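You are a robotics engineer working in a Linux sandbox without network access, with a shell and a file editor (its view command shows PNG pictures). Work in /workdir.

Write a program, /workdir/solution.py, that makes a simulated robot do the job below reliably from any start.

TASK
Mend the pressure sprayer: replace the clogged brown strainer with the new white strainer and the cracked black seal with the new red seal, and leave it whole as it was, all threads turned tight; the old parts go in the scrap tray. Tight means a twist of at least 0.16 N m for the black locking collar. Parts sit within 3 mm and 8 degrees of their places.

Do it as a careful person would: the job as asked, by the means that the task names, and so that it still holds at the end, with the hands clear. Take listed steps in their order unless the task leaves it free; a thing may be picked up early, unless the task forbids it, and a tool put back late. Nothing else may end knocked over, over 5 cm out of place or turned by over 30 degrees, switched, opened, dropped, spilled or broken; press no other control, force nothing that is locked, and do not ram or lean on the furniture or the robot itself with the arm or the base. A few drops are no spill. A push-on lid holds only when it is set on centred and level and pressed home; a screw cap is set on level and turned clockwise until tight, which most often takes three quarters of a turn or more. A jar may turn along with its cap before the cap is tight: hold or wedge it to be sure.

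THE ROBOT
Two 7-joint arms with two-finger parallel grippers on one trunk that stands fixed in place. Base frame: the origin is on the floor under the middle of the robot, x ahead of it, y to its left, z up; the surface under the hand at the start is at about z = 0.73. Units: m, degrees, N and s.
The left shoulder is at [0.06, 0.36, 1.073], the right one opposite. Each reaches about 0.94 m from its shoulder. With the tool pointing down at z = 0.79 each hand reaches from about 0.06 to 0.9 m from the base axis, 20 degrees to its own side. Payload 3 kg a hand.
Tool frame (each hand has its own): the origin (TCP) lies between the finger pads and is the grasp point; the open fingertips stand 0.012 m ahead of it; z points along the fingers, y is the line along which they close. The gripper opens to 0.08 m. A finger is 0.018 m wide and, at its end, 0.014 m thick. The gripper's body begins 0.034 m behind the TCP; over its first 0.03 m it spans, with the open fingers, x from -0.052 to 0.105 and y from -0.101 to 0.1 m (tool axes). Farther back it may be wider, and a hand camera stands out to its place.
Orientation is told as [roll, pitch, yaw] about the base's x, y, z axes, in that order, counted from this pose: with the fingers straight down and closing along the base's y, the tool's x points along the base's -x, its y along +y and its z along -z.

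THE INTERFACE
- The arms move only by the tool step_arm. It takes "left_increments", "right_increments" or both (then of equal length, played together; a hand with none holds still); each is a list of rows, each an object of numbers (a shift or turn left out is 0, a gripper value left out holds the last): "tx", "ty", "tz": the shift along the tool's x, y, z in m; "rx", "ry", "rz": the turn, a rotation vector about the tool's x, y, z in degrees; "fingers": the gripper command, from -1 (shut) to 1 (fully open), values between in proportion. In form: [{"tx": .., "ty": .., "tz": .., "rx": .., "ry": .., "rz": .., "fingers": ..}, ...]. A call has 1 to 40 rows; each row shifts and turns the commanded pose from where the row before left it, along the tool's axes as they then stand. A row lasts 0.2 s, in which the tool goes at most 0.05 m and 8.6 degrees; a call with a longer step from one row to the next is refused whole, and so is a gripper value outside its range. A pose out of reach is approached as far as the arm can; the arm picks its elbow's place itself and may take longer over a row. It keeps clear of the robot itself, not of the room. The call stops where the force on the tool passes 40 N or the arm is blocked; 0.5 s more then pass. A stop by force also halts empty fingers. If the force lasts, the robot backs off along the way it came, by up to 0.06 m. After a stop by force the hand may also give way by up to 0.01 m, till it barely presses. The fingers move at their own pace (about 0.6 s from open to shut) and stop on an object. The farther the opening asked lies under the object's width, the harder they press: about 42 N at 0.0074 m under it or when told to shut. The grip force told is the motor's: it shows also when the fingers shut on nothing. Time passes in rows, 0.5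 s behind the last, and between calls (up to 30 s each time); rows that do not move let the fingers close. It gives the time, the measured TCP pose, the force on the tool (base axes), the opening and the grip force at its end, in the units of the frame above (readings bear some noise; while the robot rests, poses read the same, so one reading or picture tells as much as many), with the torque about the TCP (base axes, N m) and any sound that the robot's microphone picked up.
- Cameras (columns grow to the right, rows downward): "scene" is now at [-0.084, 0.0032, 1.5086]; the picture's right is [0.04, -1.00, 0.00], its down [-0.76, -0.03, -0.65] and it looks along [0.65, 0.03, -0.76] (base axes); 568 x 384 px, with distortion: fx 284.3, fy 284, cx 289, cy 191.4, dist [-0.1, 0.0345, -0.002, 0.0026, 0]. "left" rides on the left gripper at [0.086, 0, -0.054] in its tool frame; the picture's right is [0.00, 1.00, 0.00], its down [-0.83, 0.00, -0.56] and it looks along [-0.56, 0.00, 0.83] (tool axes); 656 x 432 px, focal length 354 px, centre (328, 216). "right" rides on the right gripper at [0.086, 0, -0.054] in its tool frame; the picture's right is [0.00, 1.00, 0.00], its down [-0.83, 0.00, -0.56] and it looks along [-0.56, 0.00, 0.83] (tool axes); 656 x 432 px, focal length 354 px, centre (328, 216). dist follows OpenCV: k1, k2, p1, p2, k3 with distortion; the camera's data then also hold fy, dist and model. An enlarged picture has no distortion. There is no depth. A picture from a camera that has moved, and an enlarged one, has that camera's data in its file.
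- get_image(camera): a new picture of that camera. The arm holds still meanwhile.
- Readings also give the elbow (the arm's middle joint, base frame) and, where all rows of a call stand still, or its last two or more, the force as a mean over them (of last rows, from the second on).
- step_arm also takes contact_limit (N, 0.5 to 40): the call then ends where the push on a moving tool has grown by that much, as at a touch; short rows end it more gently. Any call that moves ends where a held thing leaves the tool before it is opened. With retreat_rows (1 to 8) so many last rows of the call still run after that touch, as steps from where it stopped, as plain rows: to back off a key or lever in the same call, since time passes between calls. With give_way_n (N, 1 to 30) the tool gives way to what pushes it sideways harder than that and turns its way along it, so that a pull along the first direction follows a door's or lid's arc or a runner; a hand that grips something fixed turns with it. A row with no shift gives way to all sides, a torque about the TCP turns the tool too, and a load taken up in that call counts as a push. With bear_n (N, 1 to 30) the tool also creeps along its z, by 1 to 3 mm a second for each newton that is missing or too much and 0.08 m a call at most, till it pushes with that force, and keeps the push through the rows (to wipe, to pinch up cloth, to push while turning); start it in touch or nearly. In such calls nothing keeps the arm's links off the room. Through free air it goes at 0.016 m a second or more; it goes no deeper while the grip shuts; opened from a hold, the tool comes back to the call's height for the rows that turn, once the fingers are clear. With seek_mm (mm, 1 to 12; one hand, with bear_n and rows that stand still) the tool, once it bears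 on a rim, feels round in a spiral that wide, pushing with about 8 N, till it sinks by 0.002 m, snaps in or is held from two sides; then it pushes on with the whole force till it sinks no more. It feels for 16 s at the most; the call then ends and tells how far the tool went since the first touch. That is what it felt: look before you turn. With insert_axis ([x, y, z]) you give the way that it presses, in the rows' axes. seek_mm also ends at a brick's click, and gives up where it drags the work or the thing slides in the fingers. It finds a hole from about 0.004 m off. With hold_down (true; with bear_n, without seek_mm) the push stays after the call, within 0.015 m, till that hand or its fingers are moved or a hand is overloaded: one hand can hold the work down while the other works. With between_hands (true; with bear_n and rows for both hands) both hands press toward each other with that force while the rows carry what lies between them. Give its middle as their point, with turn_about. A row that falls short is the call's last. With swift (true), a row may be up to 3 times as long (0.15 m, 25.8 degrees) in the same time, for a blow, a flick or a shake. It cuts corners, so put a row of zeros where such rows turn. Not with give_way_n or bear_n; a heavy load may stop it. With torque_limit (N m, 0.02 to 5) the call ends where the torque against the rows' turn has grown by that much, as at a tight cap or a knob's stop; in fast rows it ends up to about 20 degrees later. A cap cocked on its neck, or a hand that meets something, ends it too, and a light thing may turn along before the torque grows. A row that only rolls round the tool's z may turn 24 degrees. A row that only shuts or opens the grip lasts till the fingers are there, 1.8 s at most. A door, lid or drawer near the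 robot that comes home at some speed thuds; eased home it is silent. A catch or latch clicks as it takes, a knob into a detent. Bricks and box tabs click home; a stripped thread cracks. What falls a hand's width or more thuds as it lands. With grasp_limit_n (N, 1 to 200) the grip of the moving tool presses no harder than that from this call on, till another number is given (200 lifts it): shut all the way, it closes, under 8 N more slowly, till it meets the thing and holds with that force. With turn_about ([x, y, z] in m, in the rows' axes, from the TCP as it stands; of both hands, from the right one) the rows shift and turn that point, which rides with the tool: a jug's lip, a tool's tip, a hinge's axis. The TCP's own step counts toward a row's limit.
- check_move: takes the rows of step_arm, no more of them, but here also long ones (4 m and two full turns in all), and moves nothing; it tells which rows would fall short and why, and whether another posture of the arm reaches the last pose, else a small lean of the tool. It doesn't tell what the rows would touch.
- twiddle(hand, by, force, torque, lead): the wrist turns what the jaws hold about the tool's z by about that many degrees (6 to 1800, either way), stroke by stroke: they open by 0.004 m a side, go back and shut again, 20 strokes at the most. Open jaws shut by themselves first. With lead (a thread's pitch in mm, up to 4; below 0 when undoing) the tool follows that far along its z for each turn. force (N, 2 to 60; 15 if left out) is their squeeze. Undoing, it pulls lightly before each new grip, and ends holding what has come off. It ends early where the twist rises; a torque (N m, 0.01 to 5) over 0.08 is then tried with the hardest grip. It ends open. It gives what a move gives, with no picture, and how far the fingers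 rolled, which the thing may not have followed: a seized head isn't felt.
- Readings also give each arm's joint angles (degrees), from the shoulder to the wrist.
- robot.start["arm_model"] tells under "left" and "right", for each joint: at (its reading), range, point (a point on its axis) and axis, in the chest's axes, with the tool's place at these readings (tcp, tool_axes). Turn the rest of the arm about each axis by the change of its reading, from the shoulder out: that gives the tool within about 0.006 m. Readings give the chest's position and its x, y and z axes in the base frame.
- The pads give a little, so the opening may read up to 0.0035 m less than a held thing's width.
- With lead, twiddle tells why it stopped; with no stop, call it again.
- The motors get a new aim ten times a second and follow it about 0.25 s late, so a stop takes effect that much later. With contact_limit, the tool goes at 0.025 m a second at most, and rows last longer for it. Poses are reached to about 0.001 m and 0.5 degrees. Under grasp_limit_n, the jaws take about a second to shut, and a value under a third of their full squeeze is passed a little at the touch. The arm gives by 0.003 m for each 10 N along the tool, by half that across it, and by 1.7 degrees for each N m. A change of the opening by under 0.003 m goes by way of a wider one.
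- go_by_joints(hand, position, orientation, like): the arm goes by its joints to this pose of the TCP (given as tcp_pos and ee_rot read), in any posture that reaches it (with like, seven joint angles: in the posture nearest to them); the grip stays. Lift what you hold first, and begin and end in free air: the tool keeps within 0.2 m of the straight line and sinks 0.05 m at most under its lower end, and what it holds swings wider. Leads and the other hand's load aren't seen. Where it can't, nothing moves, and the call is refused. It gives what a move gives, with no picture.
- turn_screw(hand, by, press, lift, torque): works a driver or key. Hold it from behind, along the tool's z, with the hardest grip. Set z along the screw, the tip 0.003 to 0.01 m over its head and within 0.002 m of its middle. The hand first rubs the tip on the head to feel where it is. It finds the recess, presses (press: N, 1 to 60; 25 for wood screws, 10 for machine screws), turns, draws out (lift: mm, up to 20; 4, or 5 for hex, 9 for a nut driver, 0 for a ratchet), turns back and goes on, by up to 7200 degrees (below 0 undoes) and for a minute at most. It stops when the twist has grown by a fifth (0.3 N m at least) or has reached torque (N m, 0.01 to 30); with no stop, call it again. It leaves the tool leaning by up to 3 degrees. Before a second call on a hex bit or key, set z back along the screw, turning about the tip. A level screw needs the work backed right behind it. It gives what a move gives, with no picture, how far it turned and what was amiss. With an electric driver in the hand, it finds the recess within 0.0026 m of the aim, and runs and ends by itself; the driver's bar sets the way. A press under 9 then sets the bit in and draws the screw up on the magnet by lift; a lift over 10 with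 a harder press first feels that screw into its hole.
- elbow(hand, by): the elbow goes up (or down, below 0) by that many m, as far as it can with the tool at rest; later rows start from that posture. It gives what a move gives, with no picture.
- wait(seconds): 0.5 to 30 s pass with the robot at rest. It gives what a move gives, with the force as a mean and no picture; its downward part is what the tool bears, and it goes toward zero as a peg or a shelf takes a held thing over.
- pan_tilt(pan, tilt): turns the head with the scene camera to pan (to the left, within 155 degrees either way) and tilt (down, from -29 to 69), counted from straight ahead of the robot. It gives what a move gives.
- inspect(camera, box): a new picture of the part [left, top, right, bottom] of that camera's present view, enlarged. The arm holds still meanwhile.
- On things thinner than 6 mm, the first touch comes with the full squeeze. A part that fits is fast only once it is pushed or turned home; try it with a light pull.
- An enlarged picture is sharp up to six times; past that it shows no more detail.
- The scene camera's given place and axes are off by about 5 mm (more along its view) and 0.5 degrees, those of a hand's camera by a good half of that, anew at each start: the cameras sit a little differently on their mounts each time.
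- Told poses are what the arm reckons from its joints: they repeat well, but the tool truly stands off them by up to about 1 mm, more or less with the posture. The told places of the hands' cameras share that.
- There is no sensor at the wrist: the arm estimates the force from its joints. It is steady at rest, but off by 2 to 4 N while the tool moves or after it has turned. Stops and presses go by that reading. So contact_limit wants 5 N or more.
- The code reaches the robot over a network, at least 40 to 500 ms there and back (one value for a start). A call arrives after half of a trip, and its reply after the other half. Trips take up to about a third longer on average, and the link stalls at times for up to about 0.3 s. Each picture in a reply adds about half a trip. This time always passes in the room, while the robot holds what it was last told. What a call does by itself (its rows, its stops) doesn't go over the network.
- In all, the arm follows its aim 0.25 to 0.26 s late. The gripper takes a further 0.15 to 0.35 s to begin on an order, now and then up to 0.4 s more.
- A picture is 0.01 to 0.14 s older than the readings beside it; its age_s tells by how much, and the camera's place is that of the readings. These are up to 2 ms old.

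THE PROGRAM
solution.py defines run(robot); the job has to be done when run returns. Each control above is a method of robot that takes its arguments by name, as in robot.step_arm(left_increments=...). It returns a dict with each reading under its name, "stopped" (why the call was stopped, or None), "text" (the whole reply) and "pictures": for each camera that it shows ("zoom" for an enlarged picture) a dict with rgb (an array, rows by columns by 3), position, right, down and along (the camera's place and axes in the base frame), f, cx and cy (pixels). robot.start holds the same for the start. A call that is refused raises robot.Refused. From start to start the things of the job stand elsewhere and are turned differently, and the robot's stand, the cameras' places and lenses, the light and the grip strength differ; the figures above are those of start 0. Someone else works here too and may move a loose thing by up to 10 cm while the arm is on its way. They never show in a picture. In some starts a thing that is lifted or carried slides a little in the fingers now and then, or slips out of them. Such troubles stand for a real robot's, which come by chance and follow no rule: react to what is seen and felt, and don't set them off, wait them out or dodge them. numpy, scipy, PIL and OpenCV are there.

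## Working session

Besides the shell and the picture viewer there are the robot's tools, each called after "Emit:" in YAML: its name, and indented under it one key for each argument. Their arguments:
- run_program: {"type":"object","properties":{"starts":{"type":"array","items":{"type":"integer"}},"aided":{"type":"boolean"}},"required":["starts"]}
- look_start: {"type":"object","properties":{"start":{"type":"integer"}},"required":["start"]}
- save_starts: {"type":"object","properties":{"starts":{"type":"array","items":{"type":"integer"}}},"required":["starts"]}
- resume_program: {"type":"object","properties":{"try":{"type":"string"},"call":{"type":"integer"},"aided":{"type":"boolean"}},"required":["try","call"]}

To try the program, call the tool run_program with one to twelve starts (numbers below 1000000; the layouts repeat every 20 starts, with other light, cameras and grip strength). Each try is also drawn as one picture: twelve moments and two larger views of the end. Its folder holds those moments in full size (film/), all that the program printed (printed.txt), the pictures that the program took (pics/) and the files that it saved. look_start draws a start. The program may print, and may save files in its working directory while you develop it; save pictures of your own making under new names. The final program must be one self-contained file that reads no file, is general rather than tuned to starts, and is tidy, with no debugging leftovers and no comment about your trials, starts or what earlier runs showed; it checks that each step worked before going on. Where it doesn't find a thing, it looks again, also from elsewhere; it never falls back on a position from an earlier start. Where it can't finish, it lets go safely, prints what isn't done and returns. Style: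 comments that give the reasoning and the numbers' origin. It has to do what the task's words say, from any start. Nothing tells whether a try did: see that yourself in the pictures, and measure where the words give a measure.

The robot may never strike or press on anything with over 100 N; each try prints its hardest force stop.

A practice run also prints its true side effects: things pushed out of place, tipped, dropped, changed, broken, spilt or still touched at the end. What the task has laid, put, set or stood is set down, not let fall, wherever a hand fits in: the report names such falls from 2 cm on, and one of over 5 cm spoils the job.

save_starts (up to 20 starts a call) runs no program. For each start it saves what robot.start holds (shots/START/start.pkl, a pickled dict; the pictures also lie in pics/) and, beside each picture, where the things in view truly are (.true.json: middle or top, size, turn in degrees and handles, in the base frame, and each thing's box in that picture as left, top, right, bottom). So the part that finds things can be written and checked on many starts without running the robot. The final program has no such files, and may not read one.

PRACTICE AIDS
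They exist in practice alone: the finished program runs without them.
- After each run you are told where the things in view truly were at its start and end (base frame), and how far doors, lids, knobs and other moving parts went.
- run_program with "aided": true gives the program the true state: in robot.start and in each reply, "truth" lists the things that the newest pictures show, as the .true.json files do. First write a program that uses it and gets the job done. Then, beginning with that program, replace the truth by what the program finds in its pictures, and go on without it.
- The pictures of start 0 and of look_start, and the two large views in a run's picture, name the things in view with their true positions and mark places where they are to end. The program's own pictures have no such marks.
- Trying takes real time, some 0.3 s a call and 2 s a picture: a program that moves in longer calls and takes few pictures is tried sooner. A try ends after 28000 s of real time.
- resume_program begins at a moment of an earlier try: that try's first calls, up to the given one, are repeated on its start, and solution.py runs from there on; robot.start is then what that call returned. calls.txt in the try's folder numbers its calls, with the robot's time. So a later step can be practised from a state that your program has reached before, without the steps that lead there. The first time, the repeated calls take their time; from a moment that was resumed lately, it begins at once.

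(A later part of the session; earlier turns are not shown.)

Emit:
run_program:
  starts: [216,217,218,219,220,221,222,223,224,225,226,227]

```text
start 216: the program ran to its end; ended at 1524 s after 931 calls; force stops 0; side effects: none; picture: runs/035_start216/film.png
truly, at the start (base frame, m): new white strainer middle [0.534, -0.001, 0.78], turned 164.0 degrees; new red seal middle [0.529, -0.107, 0.744], turned -80.0 degrees; yellow-handled air pump middle [0.405, 0.14, 0.917], turned -90.0 degrees; black locking collar middle [0.405, 0.14, 0.922], turned -90.0 degrees; scrap tray top [0.356, -0.066, 0.742], turned 91.0 degrees; pressure sprayer tank middle [0.405, 0.147, 0.826], turned -90.0 degrees; blue spray button middle [0.52, 0.55, 0.837], slid to -0.0 (shut 0.0, open 0.005); blue spray head middle [0.52, 0.55, 0.805], turned 0.0 degrees; white spray button middle [0.512, -0.255, 0.839], slid to -0.0 (shut 0.0, open 0.005); pink spray button middle [0.582, -0.282, 0.837], slid to -0.0 (shut 0.0, open 0.005); flip lid of the solution bottle middle [0.744, -0.289, 0.893], turned to -0.0 degrees (shut 0.0, open 150.0); purple spray button middle [0.639, -0.273, 0.837], slid to -0.0 (shut 0.0, open 0.005); white spray head middle [0.512, -0.255, 0.807], turned 70.0 degrees; sprayer repair board middle [0.395, 0.14, 0.756], turned -90.0 degrees; teal cap middle [0.744, -0.289, 0.883], turned 160.0 degrees; green spray button middle [0.63, 0.57, 0.839], slid to -0.0 (shut 0.0, open 0.005)
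truly, at the end (base frame, m): new white strainer middle [0.405, 0.14, 0.881], turned 113.0 degrees; yellow-handled air pump middle [0.404, 0.14, 0.917], turned -21.0 degrees; black locking collar middle [0.405, 0.14, 0.922], turned -2.0 degrees; clogged brown strainer middle [0.355, -0.028, 0.784], turned -133.0 degrees; cracked black seal middle [0.357, -0.097, 0.748], turned 102.0 degrees; scrap tray top [0.356, -0.066, 0.742], turned 91.0 degrees; white spray button middle [0.512, -0.255, 0.839], slid to -0.0 (shut 0.0, open 0.005); white spray head middle [0.512, -0.255, 0.807], turned 70.0 degrees; blue spray button middle [0.52, 0.55, 0.837], slid to -0.0 (shut 0.0, open 0.005); pink spray button middle [0.582, -0.282, 0.837], slid to -0.0 (shut 0.0, open 0.005); pressure sprayer tank middle [0.405, 0.147, 0.826], turned -90.0 degrees; blue spray head middle [0.52, 0.55, 0.805], turned 0.0 degrees; pink spray head middle [0.582, -0.282, 0.805], turned -140.0 degrees
truly, parts that move: blue spray button slides from 0 (shut) to 5 (open) mm: -0 at the start, -0 to -0 on the way, -0 at the end; white spray button slides from 0 (shut) to 5 (open) mm: -0 at the start, -0 to -0 on the way, -0 at the end; pink spray button slides from 0 (shut) to 5 (open) mm: -0 at the start, -0 to -0 on the way, -0 at the end; flip lid of the solution bottle turns from 0 (shut) to 150 (open) degrees: -0 at the start, -0 to -0 on the way, -0 at the end; purple spray button slides from 0 (shut) to 5 (open) mm: -0 at the start, -0 to -0 on the way, -0 at the end; green spray button slides from 0 (shut) to 5 (open) mm: -0 at the start, -0 to -0 on the way, -0 at the end; dip tube of the white head turns from -32 (shut) to 32 (open) degrees: -0.1 at the start, -0.1 to -0.1 on the way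, -0.1 at the end; dip tube of the pink head turns from -32 (shut) to 32 (open) degrees: -0.1 at the start, -0.1 to -0.1 on the way, -0.1 at the end
Setback: the old seal slipped out of the fingers.
Setback: no hand can get at the old seal.
Setback: no hand can get at the old seal.
Setback: no hand can get at the old seal.
Setback: the new strainer slipped out of the fingers.
The sprayer is mended and the old parts are in the scrap tray.

start 217: the program ran to its end; ended at 699 s after 497 calls; force stops 0; side effects: none; picture: runs/035_start217/film.png
truly, at the start (base frame, m): new white strainer middle [0.432, -0.052, 0.78], turned 88.0 degrees; new red seal middle [0.537, -0.139, 0.744], turned 90.0 degrees; yellow-handled air pump middle [0.405, 0.14, 0.917], turned -90.0 degrees; black locking collar middle [0.405, 0.14, 0.922], turned -90.0 degrees; scrap tray top [0.333, -0.065, 0.742], turned -90.0 degrees; flip lid of the solution bottle middle [0.744, -0.289, 0.893], turned to -0.0 degrees (shut 0.0, open 150.0); teal cap middle [0.744, -0.289, 0.883], turned 160.0 degrees; purple spray button middle [0.639, -0.273, 0.837], slid to -0.0 (shut 0.0, open 0.005); pink spray button middle [0.582, -0.282, 0.837], slid to -0.0 (shut 0.0, open 0.005); purple spray head middle [0.639, -0.273, 0.805], turned -30.0 degrees; pink spray head middle [0.582, -0.282, 0.805], turned -140.0 degrees; white spray head middle [0.512, -0.255, 0.807], turned 70.0 degrees; pressure sprayer tank middle [0.405, 0.147, 0.826], turned -90.0 degrees; blue spray button middle [0.52, 0.55, 0.837], slid to -0.0 (shut 0.0, open 0.005); blue spray head middle [0.52, 0.55, 0.805], turned 0.0 degrees; green spray button middle [0.63, 0.57, 0.839], slid to -0.0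 (shut 0.0, open 0.005)
truly, at the end (base frame, m): yellow-handled air pump middle [0.405, 0.14, 0.917], turned -11.0 degrees; black locking collar middle [0.405, 0.14, 0.922], turned -5.0 degrees; clogged brown strainer middle [0.313, -0.026, 0.784], turned -147.0 degrees; cracked black seal middle [0.333, -0.076, 0.748], turned -72.0 degrees; scrap tray top [0.333, -0.065, 0.742], turned -90.0 degrees; white spray button middle [0.512, -0.255, 0.839], slid to -0.0 (shut 0.0, open 0.005); white spray head middle [0.512, -0.255, 0.807], turned 70.0 degrees; blue spray button middle [0.52, 0.55, 0.837], slid to -0.0 (shut 0.0, open 0.005); pink spray button middle [0.582, -0.282, 0.837], slid to -0.0 (shut 0.0, open 0.005); pressure sprayer tank middle [0.405, 0.147, 0.826], turned -89.0 degrees; blue spray head middle [0.52, 0.55, 0.805], turned 0.0 degrees; pink spray head middle [0.582, -0.282, 0.805], turned -140.0 degrees; white-topped spray bottle middle [0.512, -0.255, 0.777], turned 70.0 degrees
truly, parts that move: flip lid of the solution bottle turns from 0 (shut) to 150 (open) degrees: -0 at the start, -0 to -0 on the way, -0 at the end; purple spray button slides from 0 (shut) to 5 (open) mm: -0 at the start, -0 to -0 on the way, -0 at the end; pink spray button slides from 0 (shut) to 5 (open) mm: -0 at the start, -0 to -0 on the way, -0 at the end; blue spray button slides from 0 (shut) to 5 (open) mm: -0 at the start, -0 to -0 on the way, -0 at the end; green spray button slides from 0 (shut) to 5 (open) mm: -0 at the start, -0 to -0 on the way, -0 at the end; white spray button slides from 0 (shut) to 5 (open) mm: -0 at the start, -0 to -0 on the way, -0 at the end; dip tube of the white head turns from -32 (shut) to 32 (open) degrees: -0.1 at the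 start, -0.1 to -0.1 on the way, -0.1 at the end; dip tube of the purple head turns from -32 (shut) to 32 (open) degrees: -0.1 at the start, -0.1 to -0.1 on the way, -0.1 at the end
Setback: the collar slipped out of the fingers.
The sprayer is mended and the old parts are in the scrap tray.

start 218: the program ran to its end; ended at 616 s after 428 calls; force stops 0; side effects: none; picture: runs/035_start218/film.png
truly, at the start (base frame, m): new white strainer middle [0.5, 0.008, 0.78], turned -12.0 degrees; new red seal middle [0.482, -0.185, 0.74], turned 162.0 degrees; yellow-handled air pump middle [0.405, 0.14, 0.917], turned -90.0 degrees; black locking collar middle [0.405, 0.14, 0.922], turned -90.0 degrees; scrap tray top [0.333, -0.065, 0.742], turned -90.0 degrees; white spray button middle [0.513, -0.255, 0.839], slid to -0.0 (shut 0.0, open 0.005); pink spray button middle [0.582, -0.281, 0.837], slid to -0.0 (shut 0.0, open 0.005); white spray head middle [0.513, -0.255, 0.807], turned 70.0 degrees; purple spray button middle [0.639, -0.273, 0.837], slid to -0.0 (shut 0.0, open 0.005); pink spray head middle [0.582, -0.281, 0.805], turned -140.0 degrees; flip lid of the solution bottle middle [0.744, -0.288, 0.893], turned to -0.0 degrees (shut 0.0, open 150.0); purple spray head middle [0.639, -0.273, 0.805], turned -30.0 degrees; teal cap middle [0.744, -0.289, 0.883], turned 160.0 degrees; white-topped spray bottle middle [0.513, -0.255, 0.777], turned 70.0 degrees; pink-topped spray bottle middle [0.582, -0.281, 0.776], turned -140.0 degrees; dip tube of the white head middle [0.512, -0.251, 0.756], turned to -0.1 degrees (shut -32.0, open 32.0)
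truly, at the end (base frame, m): yellow-handled air pump middle [0.405, 0.14, 0.917], turned -11.0 degrees; black locking collar middle [0.405, 0.14, 0.922], turned 5.0 degrees; clogged brown strainer middle [0.335, -0.016, 0.784], turned -134.0 degrees; cracked black seal middle [0.333, -0.074, 0.748], turned 151.0 degrees; scrap tray top [0.333, -0.065, 0.742], turned -90.0 degrees; white spray button middle [0.513, -0.255, 0.839], slid to -0.0 (shut 0.0, open 0.005); white spray head middle [0.513, -0.255, 0.807], turned 70.0 degrees; blue spray button middle [0.52, 0.55, 0.837], slid to -0.0 (shut 0.0, open 0.005); pink spray button middle [0.582, -0.281, 0.837], slid to -0.0 (shut 0.0, open 0.005); pressure sprayer tank middle [0.405, 0.147, 0.826], turned -90.0 degrees; blue spray head middle [0.52, 0.55, 0.805], turned 0.0 degrees; pink spray head middle [0.582, -0.281, 0.805], turned -140.0 degrees; white-topped spray bottle middle [0.513, -0.255, 0.777], turned 70.0 degrees
truly, parts that move: white spray button slides from 0 (shut) to 5 (open) mm: -0 at the start, -0 to -0 on the way, -0 at the end; pink spray button slides from 0 (shut) to 5 (open) mm: -0 at the start, -0 to -0 on the way, -0 at the end; purple spray button slides from 0 (shut) to 5 (open) mm: -0 at the start, -0 to -0 on the way, -0 at the end; flip lid of the solution bottle turns from 0 (shut) to 150 (open) degrees: -0 at the start, -0 to -0 on the way, -0 at the end; dip tube of the white head turns from -32 (shut) to 32 (open) degrees: -0.1 at the start, -0.1 to -0.1 on the way, -0.1 at the end; blue spray button slides from 0 (shut) to 5 (open) mm: -0 at the start, -0 to -0 on the way, -0 at the end; green spray button slides from 0 (shut) to 5 (open) mm: -0 at the start, -0 to -0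 on the way, -0 at the end; dip tube of the pink head turns from -32 (shut) to 32 (open) degrees: -0.1 at the start, -0.1 to -0.1 on the way, -0.1 at the end
The sprayer is mended and the old parts are in the scrap tray.

start 219: the program ran to its end; ended at 621 s after 439 calls; force stops 0; side effects: none; picture: runs/035_start219/film.png
truly, at the start (base frame, m): new white strainer middle [0.607, 0.065, 0.78], turned -75.0 degrees; new red seal middle [0.615, -0.182, 0.741], turned -180.0 degrees; yellow-handled air pump middle [0.505, 0.14, 0.917], turned -90.0 degrees; black locking collar middle [0.505, 0.14, 0.922], turned -90.0 degrees; scrap tray top [0.433, -0.065, 0.742], turned -90.0 degrees; white spray button middle [0.612, -0.255, 0.839], slid to -0.0 (shut 0.0, open 0.005); white spray head middle [0.612, -0.255, 0.807], turned 70.0 degrees; pink spray button middle [0.682, -0.282, 0.837], slid to -0.0 (shut 0.0, open 0.005); pink spray head middle [0.682, -0.282, 0.805], turned -140.0 degrees; purple spray button middle [0.739, -0.273, 0.837], slid to -0.0 (shut 0.0, open 0.005); white-topped spray bottle middle [0.612, -0.255, 0.777], turned 70.0 degrees; purple spray head middle [0.739, -0.273, 0.805], turned -30.0 degrees; dip tube of the white head middle [0.612, -0.251, 0.756], turned to -0.1 degrees (shut -32.0, open 32.0); pink-topped spray bottle middle [0.682, -0.282, 0.776], turned -140.0 degrees; flip lid of the solution bottle middle [0.844, -0.289, 0.893], turned to -0.0 degrees (shut 0.0, open 150.0); teal cap middle [0.844, -0.289, 0.883], turned 160.0 degrees
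truly, at the end (base frame, m): new white strainer middle [0.505, 0.14, 0.881], turned 89.0 degrees; new red seal middle [0.504, 0.14, 0.926], turned -64.0 degrees; yellow-handled air pump middle [0.505, 0.14, 0.917], turned 10.0 degrees; black locking collar middle [0.505, 0.14, 0.922], turned 8.0 degrees; clogged brown strainer middle [0.434, -0.017, 0.784], turned -142.0 degrees; cracked black seal middle [0.435, -0.076, 0.748], turned 152.0 degrees; scrap tray top [0.433, -0.065, 0.742], turned -90.0 degrees; white spray button middle [0.612, -0.255, 0.839], slid to -0.0 (shut 0.0, open 0.005)
truly, parts that move: white spray button slides from 0 (shut) to 5 (open) mm: -0 at the start, -0 to -0 on the way, -0 at the end; pink spray button slides from 0 (shut) to 5 (open) mm: -0 at the start, -0 to -0 on the way, -0 at the end; purple spray button slides from 0 (shut) to 5 (open) mm: -0 at the start, -0 to -0 on the way, -0 at the end; dip tube of the white head turns from -32 (shut) to 32 (open) degrees: -0.1 at the start, -0.1 to -0.1 on the way, -0.1 at the end; flip lid of the solution bottle turns from 0 (shut) to 150 (open) degrees: -0 at the start, -0 to -0 on the way, -0 at the end; blue spray button slides from 0 (shut) to 5 (open) mm: -0 at the start, -0 to -0 on the way, -0 at the end; green spray button slides from 0 (shut) to 5 (open) mm: -0 at the start, -0 to -0 on the way, -0 at the end; dip tube of the pink head turns from -32 (shut) to 32 (open) degrees: -0.1 at the start, -0.1 to -0.1 on the way, -0.1 at the end
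Setback: the pump slipped out of the fingers.
The sprayer is mended and the old parts are in the scrap tray.

start 220: the program ran to its end; ended at 593 s after 426 calls; force stops 0; side effects: none; picture: runs/035_start220/film.png
truly, at the start (base frame, m): new white strainer middle [0.665, -0.042, 0.78], turned 158.0 degrees; new red seal middle [0.627, -0.21, 0.744], turned -49.0 degrees; yellow-handled air pump middle [0.555, 0.09, 0.917], turned -90.0 degrees; black locking collar middle [0.555, 0.09, 0.922], turned -90.0 degrees; scrap tray top [0.483, -0.115, 0.742], turned -90.0 degrees; white spray button middle [0.662, -0.305, 0.839], slid to -0.0 (shut 0.0, open 0.005); white spray head middle [0.662, -0.305, 0.807], turned 70.0 degrees; pink spray button middle [0.732, -0.332, 0.837], slid to -0.0 (shut 0.0, open 0.005); pink spray head middle [0.732, -0.332, 0.805], turned -140.0 degrees; purple spray button middle [0.789, -0.323, 0.837], slid to -0.0 (shut 0.0, open 0.005); purple spray head middle [0.789, -0.323, 0.805], turned -30.0 degrees; white-topped spray bottle middle [0.662, -0.305, 0.777], turned 70.0 degrees; dip tube of the white head middle [0.662, -0.301, 0.756], turned to -0.1 degrees (shut -32.0, open 32.0); flip lid of the solution bottle middle [0.894, -0.339, 0.893], turned to -0.0 degrees (shut 0.0, open 150.0); teal cap middle [0.894, -0.339, 0.883], turned 160.0 degrees; pink-topped spray bottle middle [0.732, -0.332, 0.776], turned -140.0 degrees
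truly, at the end (base frame, m): new white strainer middle [0.555, 0.09, 0.881], turned 90.0 degrees; yellow-handled air pump middle [0.555, 0.09, 0.917], turned -16.0 degrees; black locking collar middle [0.555, 0.09, 0.922], turned 4.0 degrees; clogged brown strainer middle [0.483, -0.067, 0.784], turned -148.0 degrees; cracked black seal middle [0.484, -0.124, 0.748], turned 152.0 degrees; scrap tray top [0.483, -0.115, 0.742], turned -90.0 degrees
truly, parts that move: white spray button slides from 0 (shut) to 5 (open) mm: -0 at the start, -0 to -0 on the way, -0 at the end; pink spray button slides from 0 (shut) to 5 (open) mm: -0 at the start, -0 to -0 on the way, -0 at the end; purple spray button slides from 0 (shut) to 5 (open) mm: -0 at the start, -0 to -0 on the way, -0 at the end; dip tube of the white head turns from -32 (shut) to 32 (open) degrees: -0.1 at the start, -0.1 to -0.1 on the way, -0.1 at the end; flip lid of the solution bottle turns from 0 (shut) to 150 (open) degrees: -0 at the start, -0 to -0 on the way, -0 at the end; blue spray button slides from 0 (shut) to 5 (open) mm: -0 at the start, -0 to -0 on the way, -0 at the end; green spray button slides from 0 (shut) to 5 (open) mm: -0 at the start, -0 to -0 on the way, -0 at the end; dip tube of the pink head turns from -32 (shut) to 32 (open) degrees: -0.1 at the start, -0.1 to -0.1 on the way, -0.1 at the end
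The sprayer is mended and the old parts are in the scrap tray.

start 221: the program ran to its end; ended at 4419 s after 2577 calls; force stops 0; side effects: none; picture: runs/035_start221/film.png
truly, at the start (base frame, m): new white strainer middle [0.547, 0.069, 0.78], turned -125.0 degrees; new red seal middle [0.53, -0.194, 0.744], turned -56.0 degrees; yellow-handled air pump middle [0.455, 0.09, 0.917], turned -90.0 degrees; black locking collar middle [0.455, 0.09, 0.922], turned -90.0 degrees; scrap tray top [0.383, -0.115, 0.742], turned -90.0 degrees; white spray button middle [0.562, -0.305, 0.839], slid to -0.0 (shut 0.0, open 0.005); white spray head middle [0.562, -0.305, 0.807], turned 70.0 degrees; pink spray button middle [0.632, -0.332, 0.837], slid to -0.0 (shut 0.0, open 0.005); pink spray head middle [0.632, -0.332, 0.805], turned -140.0 degrees; purple spray button middle [0.689, -0.323, 0.837], slid to -0.0 (shut 0.0, open 0.005); purple spray head middle [0.689, -0.323, 0.805], turned -30.0 degrees; white-topped spray bottle middle [0.562, -0.305, 0.777], turned 70.0 degrees; blue spray button middle [0.57, 0.5, 0.837], slid to -0.0 (shut 0.0, open 0.005); pressure sprayer tank middle [0.455, 0.097, 0.826], turned -90.0 degrees; dip tube of the white head middle [0.562, -0.301, 0.756], turned to -0.1 degrees (shut -32.0, open 32.0); flip lid of the solution bottle middle [0.794, -0.339, 0.893], turned to -0.0 degrees (shut 0.0, open 150.0)
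truly, at the end (base frame, m): new white strainer middle [0.455, 0.09, 0.881], turned 23.0 degrees; yellow-handled air pump middle [0.456, 0.09, 0.917], turned -72.0 degrees; black locking collar middle [0.455, 0.09, 0.922], turned 173.0 degrees; clogged brown strainer middle [0.383, -0.076, 0.784], turned -134.0 degrees; cracked black seal middle [0.381, -0.165, 0.765], turned 90.0 degrees; scrap tray top [0.383, -0.115, 0.742], turned -90.0 degrees; white spray button middle [0.562, -0.305, 0.839], slid to -0.0 (shut 0.0, open 0.005); white spray head middle [0.562, -0.305, 0.807], turned 70.0 degrees; blue spray button middle [0.57, 0.5, 0.837], slid to -0.0 (shut 0.0, open 0.005); blue spray head middle [0.57, 0.5, 0.805], turned 0.0 degrees; white suction hose middle [0.378, 0.465, 0.734]; pink spray button middle [0.632, -0.332, 0.837], slid to -0.0 (shut 0.0, open 0.005)
truly, parts that move: white spray button slides from 0 (shut) to 5 (open) mm: -0 at the start, -0 to -0 on the way, -0 at the end; pink spray button slides from 0 (shut) to 5 (open) mm: -0 at the start, -0 to -0 on the way, -0 at the end; purple spray button slides from 0 (shut) to 5 (open) mm: -0 at the start, -0 to -0 on the way, -0 at the end; blue spray button slides from 0 (shut) to 5 (open) mm: -0 at the start, -0 to -0 on the way, -0 at the end; dip tube of the white head turns from -32 (shut) to 32 (open) degrees: -0.1 at the start, -0.1 to -0.1 on the way, -0.1 at the end; flip lid of the solution bottle turns from 0 (shut) to 150 (open) degrees: -0 at the start, -0 to -0 on the way, -0 at the end; green spray button slides from 0 (shut) to 5 (open) mm: -0 at the start, -0 to -0 on the way, -0 at the end; dip tube of the green head turns from -32 (shut) to 32 (open) degrees: -0.1 at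 the start, -0.1 to -0.1 on the way, -0.1 at the end
Setback: the collar slipped out of the fingers.
Setback: the collar slipped out of the fingers.
Setback: the pump slipped out of the fingers.
Setback: the old seal slipped out of the fingers.
Setback: the old seal is no longer where it was.
Setback: the old seal was not found.
Setback: the old seal was not found.
Setback: the pump slipped out of the fingers.
Setback: the old seal was not found.
Setback: no hand can get at the old seal.
Setback: no hand can get at the old seal.
Setback: the old seal is no longer where it was.
Setback: the old seal is not in the tray.
Setback: the old seal is no longer where it was.
Setback: the old seal is no longer where it was.
Setback: the old seal is no longer where it was.
Stopped: 8 tries went wrong. Not done: see both old parts into the scrap tray.

start 222: the program ran to its end; ended at 632 s after 426 calls; force stops 0; side effects: none; picture: runs/035_start222/film.png
truly, at the start (base frame, m): new white strainer middle [0.558, -0.068, 0.78], turned 122.0 degrees; new red seal middle [0.578, -0.187, 0.738], turned -105.0 degrees; yellow-handled air pump middle [0.455, 0.14, 0.917], turned -90.0 degrees; black locking collar middle [0.455, 0.14, 0.922], turned -90.0 degrees; scrap tray top [0.383, -0.065, 0.742], turned -90.0 degrees; white spray button middle [0.562, -0.255, 0.839], slid to -0.0 (shut 0.0, open 0.005); pink spray button middle [0.632, -0.282, 0.837], slid to -0.0 (shut 0.0, open 0.005); pressure sprayer tank middle [0.455, 0.147, 0.826], turned -90.0 degrees; flip lid of the solution bottle middle [0.794, -0.289, 0.893], turned to -0.0 degrees (shut 0.0, open 150.0); purple spray button middle [0.689, -0.273, 0.837], slid to -0.0 (shut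 0.0, open 0.005); white spray head middle [0.562, -0.255, 0.807], turned 70.0 degrees; pink spray head middle [0.632, -0.282, 0.805], turned -140.0 degrees; teal cap middle [0.794, -0.289, 0.883], turned 160.0 degrees; purple spray head middle [0.689, -0.273, 0.805], turned -30.0 degrees; white-topped spray bottle middle [0.562, -0.255, 0.777], turned 70.0 degrees; pink-topped spray bottle middle [0.632, -0.282, 0.776], turned -140.0 degrees
truly, at the end (base frame, m): new white strainer middle [0.455, 0.14, 0.881], turned 99.0 degrees; new red seal middle [0.455, 0.14, 0.926], turned -174.0 degrees; yellow-handled air pump middle [0.455, 0.14, 0.917], turned -9.0 degrees; black locking collar middle [0.455, 0.14, 0.922], turned -2.0 degrees; clogged brown strainer middle [0.382, -0.017, 0.784], turned -147.0 degrees; cracked black seal middle [0.384, -0.074, 0.748], turned 152.0 degrees; scrap tray top [0.383, -0.065, 0.742], turned -90.0 degrees; white spray button middle [0.562, -0.255, 0.839], slid to -0.0 (shut 0.0, open 0.005); white spray head middle [0.562, -0.255, 0.807], turned 70.0 degrees; pressure sprayer tank middle [0.455, 0.147, 0.826], turned -89.0 degrees; blue spray button middle [0.57, 0.55, 0.837], slid to -0.0 (shut 0.0, open 0.005)
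truly, parts that move: white spray button slides from 0 (shut) to 5 (open) mm: -0 at the start, -0 to -0 on the way, -0 at the end; pink spray button slides from 0 (shut) to 5 (open) mm: -0 at the start, -0 to -0 on the way, -0 at the end; flip lid of the solution bottle turns from 0 (shut) to 150 (open) degrees: -0 at the start, -0 to -0 on the way, -0 at the end; purple spray button slides from 0 (shut) to 5 (open) mm: -0 at the start, -0 to -0 on the way, -0 at the end; blue spray button slides from 0 (shut) to 5 (open) mm: -0 at the start, -0 to -0 on the way, -0 at the end; green spray button slides from 0 (shut) to 5 (open) mm: -0 at the start, -0 to -0 on the way, -0 at the end; dip tube of the white head turns from -32 (shut) to 32 (open) degrees: -0.1 at the start, -0.1 to -0.1 on the way, -0.1 at the end; dip tube of the purple head turns from -32 (shut) to 32 (open) degrees: -0.1 at the start, -0.1 to -0.1 on the way, -0.1 at the end
The sprayer is mended and the old parts are in the scrap tray.

start 223: the program ran to its end; ended at 668 s after 426 calls; force stops 0; side effects: none; picture: runs/035_start223/film.png
truly, at the start (base frame, m): new white strainer middle [0.548, -0.106, 0.78], turned -74.0 degrees; new red seal middle [0.643, -0.042, 0.744], turned 76.0 degrees; yellow-handled air pump middle [0.505, 0.14, 0.917], turned -90.0 degrees; black locking collar middle [0.505, 0.14, 0.922], turned -90.0 degrees; scrap tray top [0.433, -0.065, 0.742], turned -90.0 degrees; white spray button middle [0.612, -0.255, 0.839], slid to -0.0 (shut 0.0, open 0.005); pink spray button middle [0.682, -0.282, 0.837], slid to -0.0 (shut 0.0, open 0.005); white spray head middle [0.612, -0.255, 0.807], turned 70.0 degrees; pink spray head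 middle [0.682, -0.282, 0.805], turned -140.0 degrees; purple spray button middle [0.739, -0.273, 0.837], slid to -0.0 (shut 0.0, open 0.005); flip lid of the solution bottle middle [0.844, -0.289, 0.893], turned to -0.0 degrees (shut 0.0, open 150.0); purple spray head middle [0.739, -0.273, 0.805], turned -30.0 degrees; teal cap middle [0.844, -0.289, 0.883], turned 160.0 degrees; white-topped spray bottle middle [0.612, -0.255, 0.777], turned 70.0 degrees; pink-topped spray bottle middle [0.682, -0.282, 0.776], turned -140.0 degrees; pressure sprayer tank middle [0.505, 0.147, 0.826], turned -90.0 degrees
truly, at the end (base frame, m): new white strainer middle [0.505, 0.14, 0.881], turned -95.0 degrees; new red seal middle [0.505, 0.14, 0.926], turned 158.0 degrees; yellow-handled air pump middle [0.505, 0.14, 0.917], turned -18.0 degrees; black locking collar middle [0.505, 0.14, 0.922], turned -5.0 degrees; clogged brown strainer middle [0.432, -0.015, 0.784], turned -149.0 degrees; cracked black seal middle [0.433, -0.076, 0.748], turned 152.0 degrees; scrap tray top [0.433, -0.065, 0.742], turned -90.0 degrees; white spray button middle [0.612, -0.255, 0.839], slid to -0.0 (shut 0.0, open 0.005)
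truly, parts that move: white spray button slides from 0 (shut) to 5 (open) mm: -0 at the start, -0 to -0 on the way, -0 at the end; pink spray button slides from 0 (shut) to 5 (open) mm: -0 at the start, -0 to -0 on the way, -0 at the end; purple spray button slides from 0 (shut) to 5 (open) mm: -0 at the start, -0 to -0 on the way, -0 at the end; flip lid of the solution bottle turns from 0 (shut) to 150 (open) degrees: -0 at the start, -0 to -0 on the way, -0 at the end; blue spray button slides from 0 (shut) to 5 (open) mm: -0 at the start, -0 to -0 on the way, -0 at the end; green spray button slides from 0 (shut) to 5 (open) mm: -0 at the start, -0 to -0 on the way, -0 at the end; dip tube of the white head turns from -32 (shut) to 32 (open) degrees: -0.1 at the start, -0.1 to -0.1 on the way, -0.1 at the end; dip tube of the purple head turns from -32 (shut) to 32 (open) degrees: -0.1 at the start, -0.1 to -0.1 on the way, -0.1 at the end
The sprayer is mended and the old parts are in the scrap tray.

start 224: the program ran to its end; ended at 638 s after 449 calls; force stops 0; side effects: none; picture: runs/035_start224/film.png
truly, at the start (base frame, m): new white strainer middle [0.605, 0.015, 0.78], turned -43.0 degrees; new red seal middle [0.559, -0.075, 0.744], turned -45.0 degrees; yellow-handled air pump middle [0.505, 0.14, 0.917], turned -90.0 degrees; black locking collar middle [0.505, 0.14, 0.922], turned -90.0 degrees; scrap tray top [0.433, -0.065, 0.742], turned -90.0 degrees; white spray button middle [0.612, -0.255, 0.839], slid to -0.0 (shut 0.0, open 0.005); pink spray button middle [0.682, -0.282, 0.837], slid to -0.0 (shut 0.0, open 0.005); white spray head middle [0.612, -0.255, 0.807], turned 70.0 degrees; purple spray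 button middle [0.739, -0.273, 0.837], slid to -0.0 (shut 0.0, open 0.005); flip lid of the solution bottle middle [0.844, -0.289, 0.893], turned to -0.0 degrees (shut 0.0, open 150.0); pink spray head middle [0.682, -0.282, 0.805], turned -140.0 degrees; pressure sprayer tank middle [0.505, 0.147, 0.826], turned -90.0 degrees; purple spray head middle [0.739, -0.273, 0.805], turned -30.0 degrees; teal cap middle [0.844, -0.289, 0.883], turned 160.0 degrees; white-topped spray bottle middle [0.612, -0.255, 0.777], turned 70.0 degrees; pressure sprayer leaflet middle [0.798, 0.022, 0.863], turned -80.0 degrees
truly, at the end (base frame, m): new white strainer middle [0.505, 0.14, 0.881], turned 113.0 degrees; new red seal middle [0.505, 0.14, 0.926], turned -18.0 degrees; yellow-handled air pump middle [0.505, 0.14, 0.917], turned -11.0 degrees; black locking collar middle [0.505, 0.14, 0.922], turned -11.0 degrees; clogged brown strainer middle [0.433, -0.016, 0.784], turned -149.0 degrees; cracked black seal middle [0.433, -0.075, 0.748], turned 151.0 degrees; scrap tray top [0.433, -0.065, 0.742], turned -90.0 degrees; white spray button middle [0.612, -0.255, 0.839], slid to -0.0 (shut 0.0, open 0.005)
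truly, parts that move: white spray button slides from 0 (shut) to 5 (open) mm: -0 at the start, -0 to -0 on the way, -0 at the end; pink spray button slides from 0 (shut) to 5 (open) mm: -0 at the start, -0 to -0 on the way, -0 at the end; purple spray button slides from 0 (shut) to 5 (open) mm: -0 at the start, -0 to -0 on the way, -0 at the end; flip lid of the solution bottle turns from 0 (shut) to 150 (open) degrees: -0 at the start, -0 to -0 on the way, -0 at the end; dip tube of the white head turns from -32 (shut) to 32 (open) degrees: -0.1 at the start, -0.1 to -0.1 on the way, -0.1 at the end; blue spray button slides from 0 (shut) to 5 (open) mm: -0 at the start, -0 to -0 on the way, -0 at the end; green spray button slides from 0 (shut) to 5 (open) mm: -0 at the start, -0 to -0 on the way, -0 at the end; dip tube of the pink head turns from -32 (shut) to 32 (open) degrees: -0.1 at the start, -0.1 to -0.1 on the way, -0.1 at the end
Setback: the new seal does not sit right.
The sprayer is mended and the old parts are in the scrap tray.

start 225: the program ran to its end; ended at 650 s after 439 calls; force stops 0; side effects: none; picture: runs/035_start225/film.png
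truly, at the start (base frame, m): new white strainer middle [0.511, -0.173, 0.78], turned -143.0 degrees; new red seal middle [0.587, -0.031, 0.744], turned 75.0 degrees; yellow-handled air pump middle [0.455, 0.04, 0.917], turned -90.0 degrees; black locking collar middle [0.455, 0.04, 0.922], turned -90.0 degrees; scrap tray top [0.383, -0.165, 0.742], turned -90.0 degrees; white spray button middle [0.562, -0.355, 0.839], slid to -0.0 (shut 0.0, open 0.005); white spray head middle [0.562, -0.355, 0.807], turned 70.0 degrees; pink spray button middle [0.632, -0.382, 0.837], slid to -0.0 (shut 0.0, open 0.005); pink spray head middle [0.632, -0.382, 0.805], turned -140.0 degrees; purple spray button middle [0.689, -0.373, 0.837], slid to -0.0 (shut 0.0, open 0.005); white-topped spray bottle middle [0.562, -0.355, 0.777], turned 70.0 degrees; dip tube of the white head middle [0.562, -0.351, 0.756], turned to -0.1 degrees (shut -32.0, open 32.0); purple spray head middle [0.689, -0.373, 0.805], turned -30.0 degrees; pink-topped spray bottle middle [0.632, -0.382, 0.776], turned -140.0 degrees; scrap tray middle [0.383, -0.165, 0.753], turned -90.0 degrees; pressure sprayer tank middle [0.455, 0.047, 0.826], turned -90.0 degrees
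truly, at the end (base frame, m): new white strainer middle [0.455, 0.04, 0.881], turned -158.0 degrees; new red seal middle [0.455, 0.04, 0.926], turned 100.0 degrees; yellow-handled air pump middle [0.455, 0.041, 0.917], turned -31.0 degrees; black locking collar middle [0.455, 0.04, 0.922], turned -10.0 degrees; clogged brown strainer middle [0.363, -0.126, 0.784], turned -153.0 degrees; cracked black seal middle [0.383, -0.176, 0.748], turned 167.0 degrees; scrap tray top [0.383, -0.165, 0.742], turned -90.0 degrees; white spray button middle [0.562, -0.355, 0.839], slid to -0.0 (shut 0.0, open 0.005); white spray head middle [0.562, -0.355, 0.807], turned 70.0 degrees; blue spray button middle [0.57, 0.45, 0.837], slid to -0.0 (shut 0.0, open 0.005); blue spray head middle [0.57, 0.45, 0.805], turned 0.0 degrees; white suction hose middle [0.378, 0.415, 0.734]; pink spray button middle [0.632, -0.382, 0.837], slid to -0.0 (shut 0.0, open 0.005); white suction hose middle [0.378, 0.493, 0.734]
truly, parts that move: white spray button slides from 0 (shut) to 5 (open) mm: -0 at the start, -0 to -0 on the way, -0 at the end; pink spray button slides from 0 (shut) to 5 (open) mm: -0 at the start, -0 to -0 on the way, -0 at the end; purple spray button slides from 0 (shut) to 5 (open) mm: -0 at the start, -0 to -0 on the way, -0 at the end; dip tube of the white head turns from -32 (shut) to 32 (open) degrees: -0.1 at the start, -0.1 to -0.1 on the way, -0.1 at the end; flip lid of the solution bottle turns from 0 (shut) to 150 (open) degrees: -0 at the start, -0 to -0 on the way, -0 at the end; blue spray button slides from 0 (shut) to 5 (open) mm: -0 at the start, -0 to -0 on the way, -0 at the end; green spray button slides from 0 (shut) to 5 (open) mm: -0 at the start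, -0 to -0 on the way, -0 at the end; dip tube of the purple head turns from -32 (shut) to 32 (open) degrees: -0.1 at the start, -0.1 to -0.1 on the way, -0.1 at the end
The sprayer is mended and the old parts are in the scrap tray.

start 226: the program ran to its end; ended at 722 s after 487 calls; force stops 0; side effects: none; picture: runs/035_start226/film.png
truly, at the start (base frame, m): new white strainer middle [0.742, -0.137, 0.78], turned -13.0 degrees; new red seal middle [0.643, -0.169, 0.744], turned -141.0 degrees; yellow-handled air pump middle [0.605, 0.14, 0.917], turned -90.0 degrees; black locking collar middle [0.605, 0.14, 0.922], turned -90.0 degrees; scrap tray top [0.533, -0.065, 0.742], turned -90.0 degrees; white spray button middle [0.713, -0.255, 0.839], slid to -0.0 (shut 0.0, open 0.005); white spray head middle [0.713, -0.255, 0.807], turned 70.0 degrees; pink spray button middle [0.782, -0.281, 0.837], slid to -0.0 (shut 0.0, open 0.005); pink spray head middle [0.782, -0.281, 0.805], turned -140.0 degrees; white-topped spray bottle middle [0.713, -0.255, 0.777], turned 70.0 degrees; purple spray button middle [0.839, -0.273, 0.837], slid to -0.0 (shut 0.0, open 0.005); dip tube of the white head middle [0.712, -0.251, 0.756], turned to -0.1 degrees (shut -32.0, open 32.0); purple spray head middle [0.839, -0.273, 0.805], turned -30.0 degrees; pink-topped spray bottle middle [0.782, -0.281, 0.776], turned -140.0 degrees; dip tube of the pink head middle [0.785, -0.28, 0.756], turned to -0.1 degrees (shut -32.0, open 32.0); scrap tray middle [0.533, -0.065, 0.753], turned -90.0 degrees
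truly, at the end (base frame, m): new white strainer middle [0.605, 0.14, 0.881], turned -23.0 degrees; new red seal middle [0.605, 0.14, 0.926], turned -103.0 degrees; yellow-handled air pump middle [0.605, 0.14, 0.917], turned -12.0 degrees; black locking collar middle [0.605, 0.14, 0.922], turned -17.0 degrees; clogged brown strainer middle [0.534, -0.016, 0.784], turned -148.0 degrees; cracked black seal middle [0.533, -0.074, 0.748], turned -88.0 degrees; scrap tray top [0.533, -0.065, 0.742], turned -90.0 degrees
truly, parts that move: white spray button slides from 0 (shut) to 5 (open) mm: -0 at the start, -0 to -0 on the way, -0 at the end; pink spray button slides from 0 (shut) to 5 (open) mm: -0 at the start, -0 to -0 on the way, -0 at the end; purple spray button slides from 0 (shut) to 5 (open) mm: -0 at the start, -0 to -0 on the way, -0 at the end; dip tube of the white head turns from -32 (shut) to 32 (open) degrees: -0.1 at the start, -0.1 to -0.1 on the way, -0.1 at the end; dip tube of the pink head turns from -32 (shut) to 32 (open) degrees: -0.1 at the start, -0.1 to -0.1 on the way, -0.1 at the end; blue spray button slides from 0 (shut) to 5 (open) mm: -0 at the start, -0 to -0 on the way, -0 at the end; green spray button slides from 0 (shut) to 5 (open) mm: -0 at the start, -0 to -0 on the way, -0 at the end; flip lid of the solution bottle turns from 0 (shut) to 150 (open) degrees: -0 at the start, -0 to -0 on the way, -0 at the end
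Setback: the collar slipped out of the fingers.
The sprayer is mended and the old parts are in the scrap tray.

start 227: the program ran to its end; ended at 937 s after 579 calls; force stops 0; side effects: pink sprayer tipped; pink sprayer was pushed out of place; picture: runs/035_start227/film.png
truly, at the start (base frame, m): new white strainer middle [0.707, -0.218, 0.751], turned -145.0 degrees; new red seal middle [0.604, -0.132, 0.744], turned 47.0 degrees; yellow-handled air pump middle [0.555, 0.14, 0.917], turned -90.0 degrees; black locking collar middle [0.555, 0.14, 0.922], turned -90.0 degrees; scrap tray top [0.483, -0.065, 0.742], turned -90.0 degrees; white spray button middle [0.662, -0.255, 0.839], slid to -0.0 (shut 0.0, open 0.005); pressure sprayer tank middle [0.555, 0.147, 0.826], turned -90.0 degrees; white spray head middle [0.662, -0.255, 0.807], turned 69.0 degrees; pink spray button middle [0.734, -0.286, 0.837], slid to -0.0 (shut 0.0, open 0.005); pink spray head middle [0.734, -0.286, 0.805], turned -144.0 degrees; purple spray button middle [0.789, -0.273, 0.837], slid to -0.0 (shut 0.0, open 0.005); purple spray head middle [0.789, -0.273, 0.805], turned -30.0 degrees; white-topped spray bottle middle [0.662, -0.255, 0.777], turned 69.0 degrees; flip lid of the solution bottle middle [0.894, -0.289, 0.893], turned to -0.0 degrees (shut 0.0, open 150.0); teal cap middle [0.894, -0.289, 0.883], turned 160.0 degrees; sprayer repair board middle [0.545, 0.14, 0.756], turned -90.0 degrees
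truly, at the end (base frame, m): new white strainer middle [0.555, 0.14, 0.881], turned 80.0 degrees; new red seal middle [0.555, 0.14, 0.926], turned 100.0 degrees; yellow-handled air pump middle [0.555, 0.14, 0.917], turned -5.0 degrees; black locking collar middle [0.555, 0.14, 0.922], turned -6.0 degrees; clogged brown strainer middle [0.484, -0.013, 0.784], turned -148.0 degrees; cracked black seal middle [0.483, -0.075, 0.748], turned -81.0 degrees; scrap tray top [0.483, -0.065, 0.742], turned -90.0 degrees
truly, parts that move: white spray button slides from 0 (shut) to 5 (open) mm: -0 at the start, -0 to -0 on the way, -0 at the end; pink spray button slides from 0 (shut) to 5 (open) mm: -0 at the start, -0 to -0 on the way, -0 at the end; purple spray button slides from 0 (shut) to 5 (open) mm: -0 at the start, -0 to -0 on the way, -0 at the end; flip lid of the solution bottle turns from 0 (shut) to 150 (open) degrees: -0 at the start, -0 to -0 on the way, -0 at the end; blue spray button slides from 0 (shut) to 5 (open) mm: -0 at the start, -0 to -0 on the way, -0 at the end; green spray button slides from 0 (shut) to 5 (open) mm: -0 at the start, -0 to -0 on the way, -0 at the end; dip tube of the white head turns from -32 (shut) to 32 (open) degrees: -0.1 at the start, -0.1 to -0.1 on the way, -0.1 at the end; dip tube of the purple head turns from -32 (shut) to 32 (open) degrees: -0.1 at the start, -0.1 to -0.1 on the way, -0.1 at the end
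Setback: the new strainer slipped out of the fingers.
Setback: the new strainer could not be taken by its top.
The sprayer is mended and the old parts are in the scrap tray.
```

```bash
cd /workdir; ls; ls runs/035_start227 runs/035_start227/film; cat runs/035_start227/printed.txt; wc -l runs/035_start227/calls.txt; wc -l src/*.py
```

```text
build.sh
dev
mk
pics
py
runs
shots
solution.py
src
start0
tools
runs/035_start227:
calls.txt
film
film.png
pics
printed.txt
solution.py

runs/035_start227/film:
00_0s.png
01_36s.png
02_59s.png
03_113s.png
04_160s.png
05_226s.png
06_298s.png
07_411s.png
08_566s.png
09_746s.png
10_828s.png
11_937s.png
Setback: the new strainer slipped out of the fingers.
Setback: the new strainer could not be taken by its top.
The sprayer is mended and the old parts are in the scrap tray.
578 runs/035_start227/calls.txt
   192 src/a_head.py
   123 src/b_shapes.py
   250 src/c_vision.py
   409 src/d_hands.py
   206 src/e_bench.py
   881 src/f_job.py
  2061 total
```

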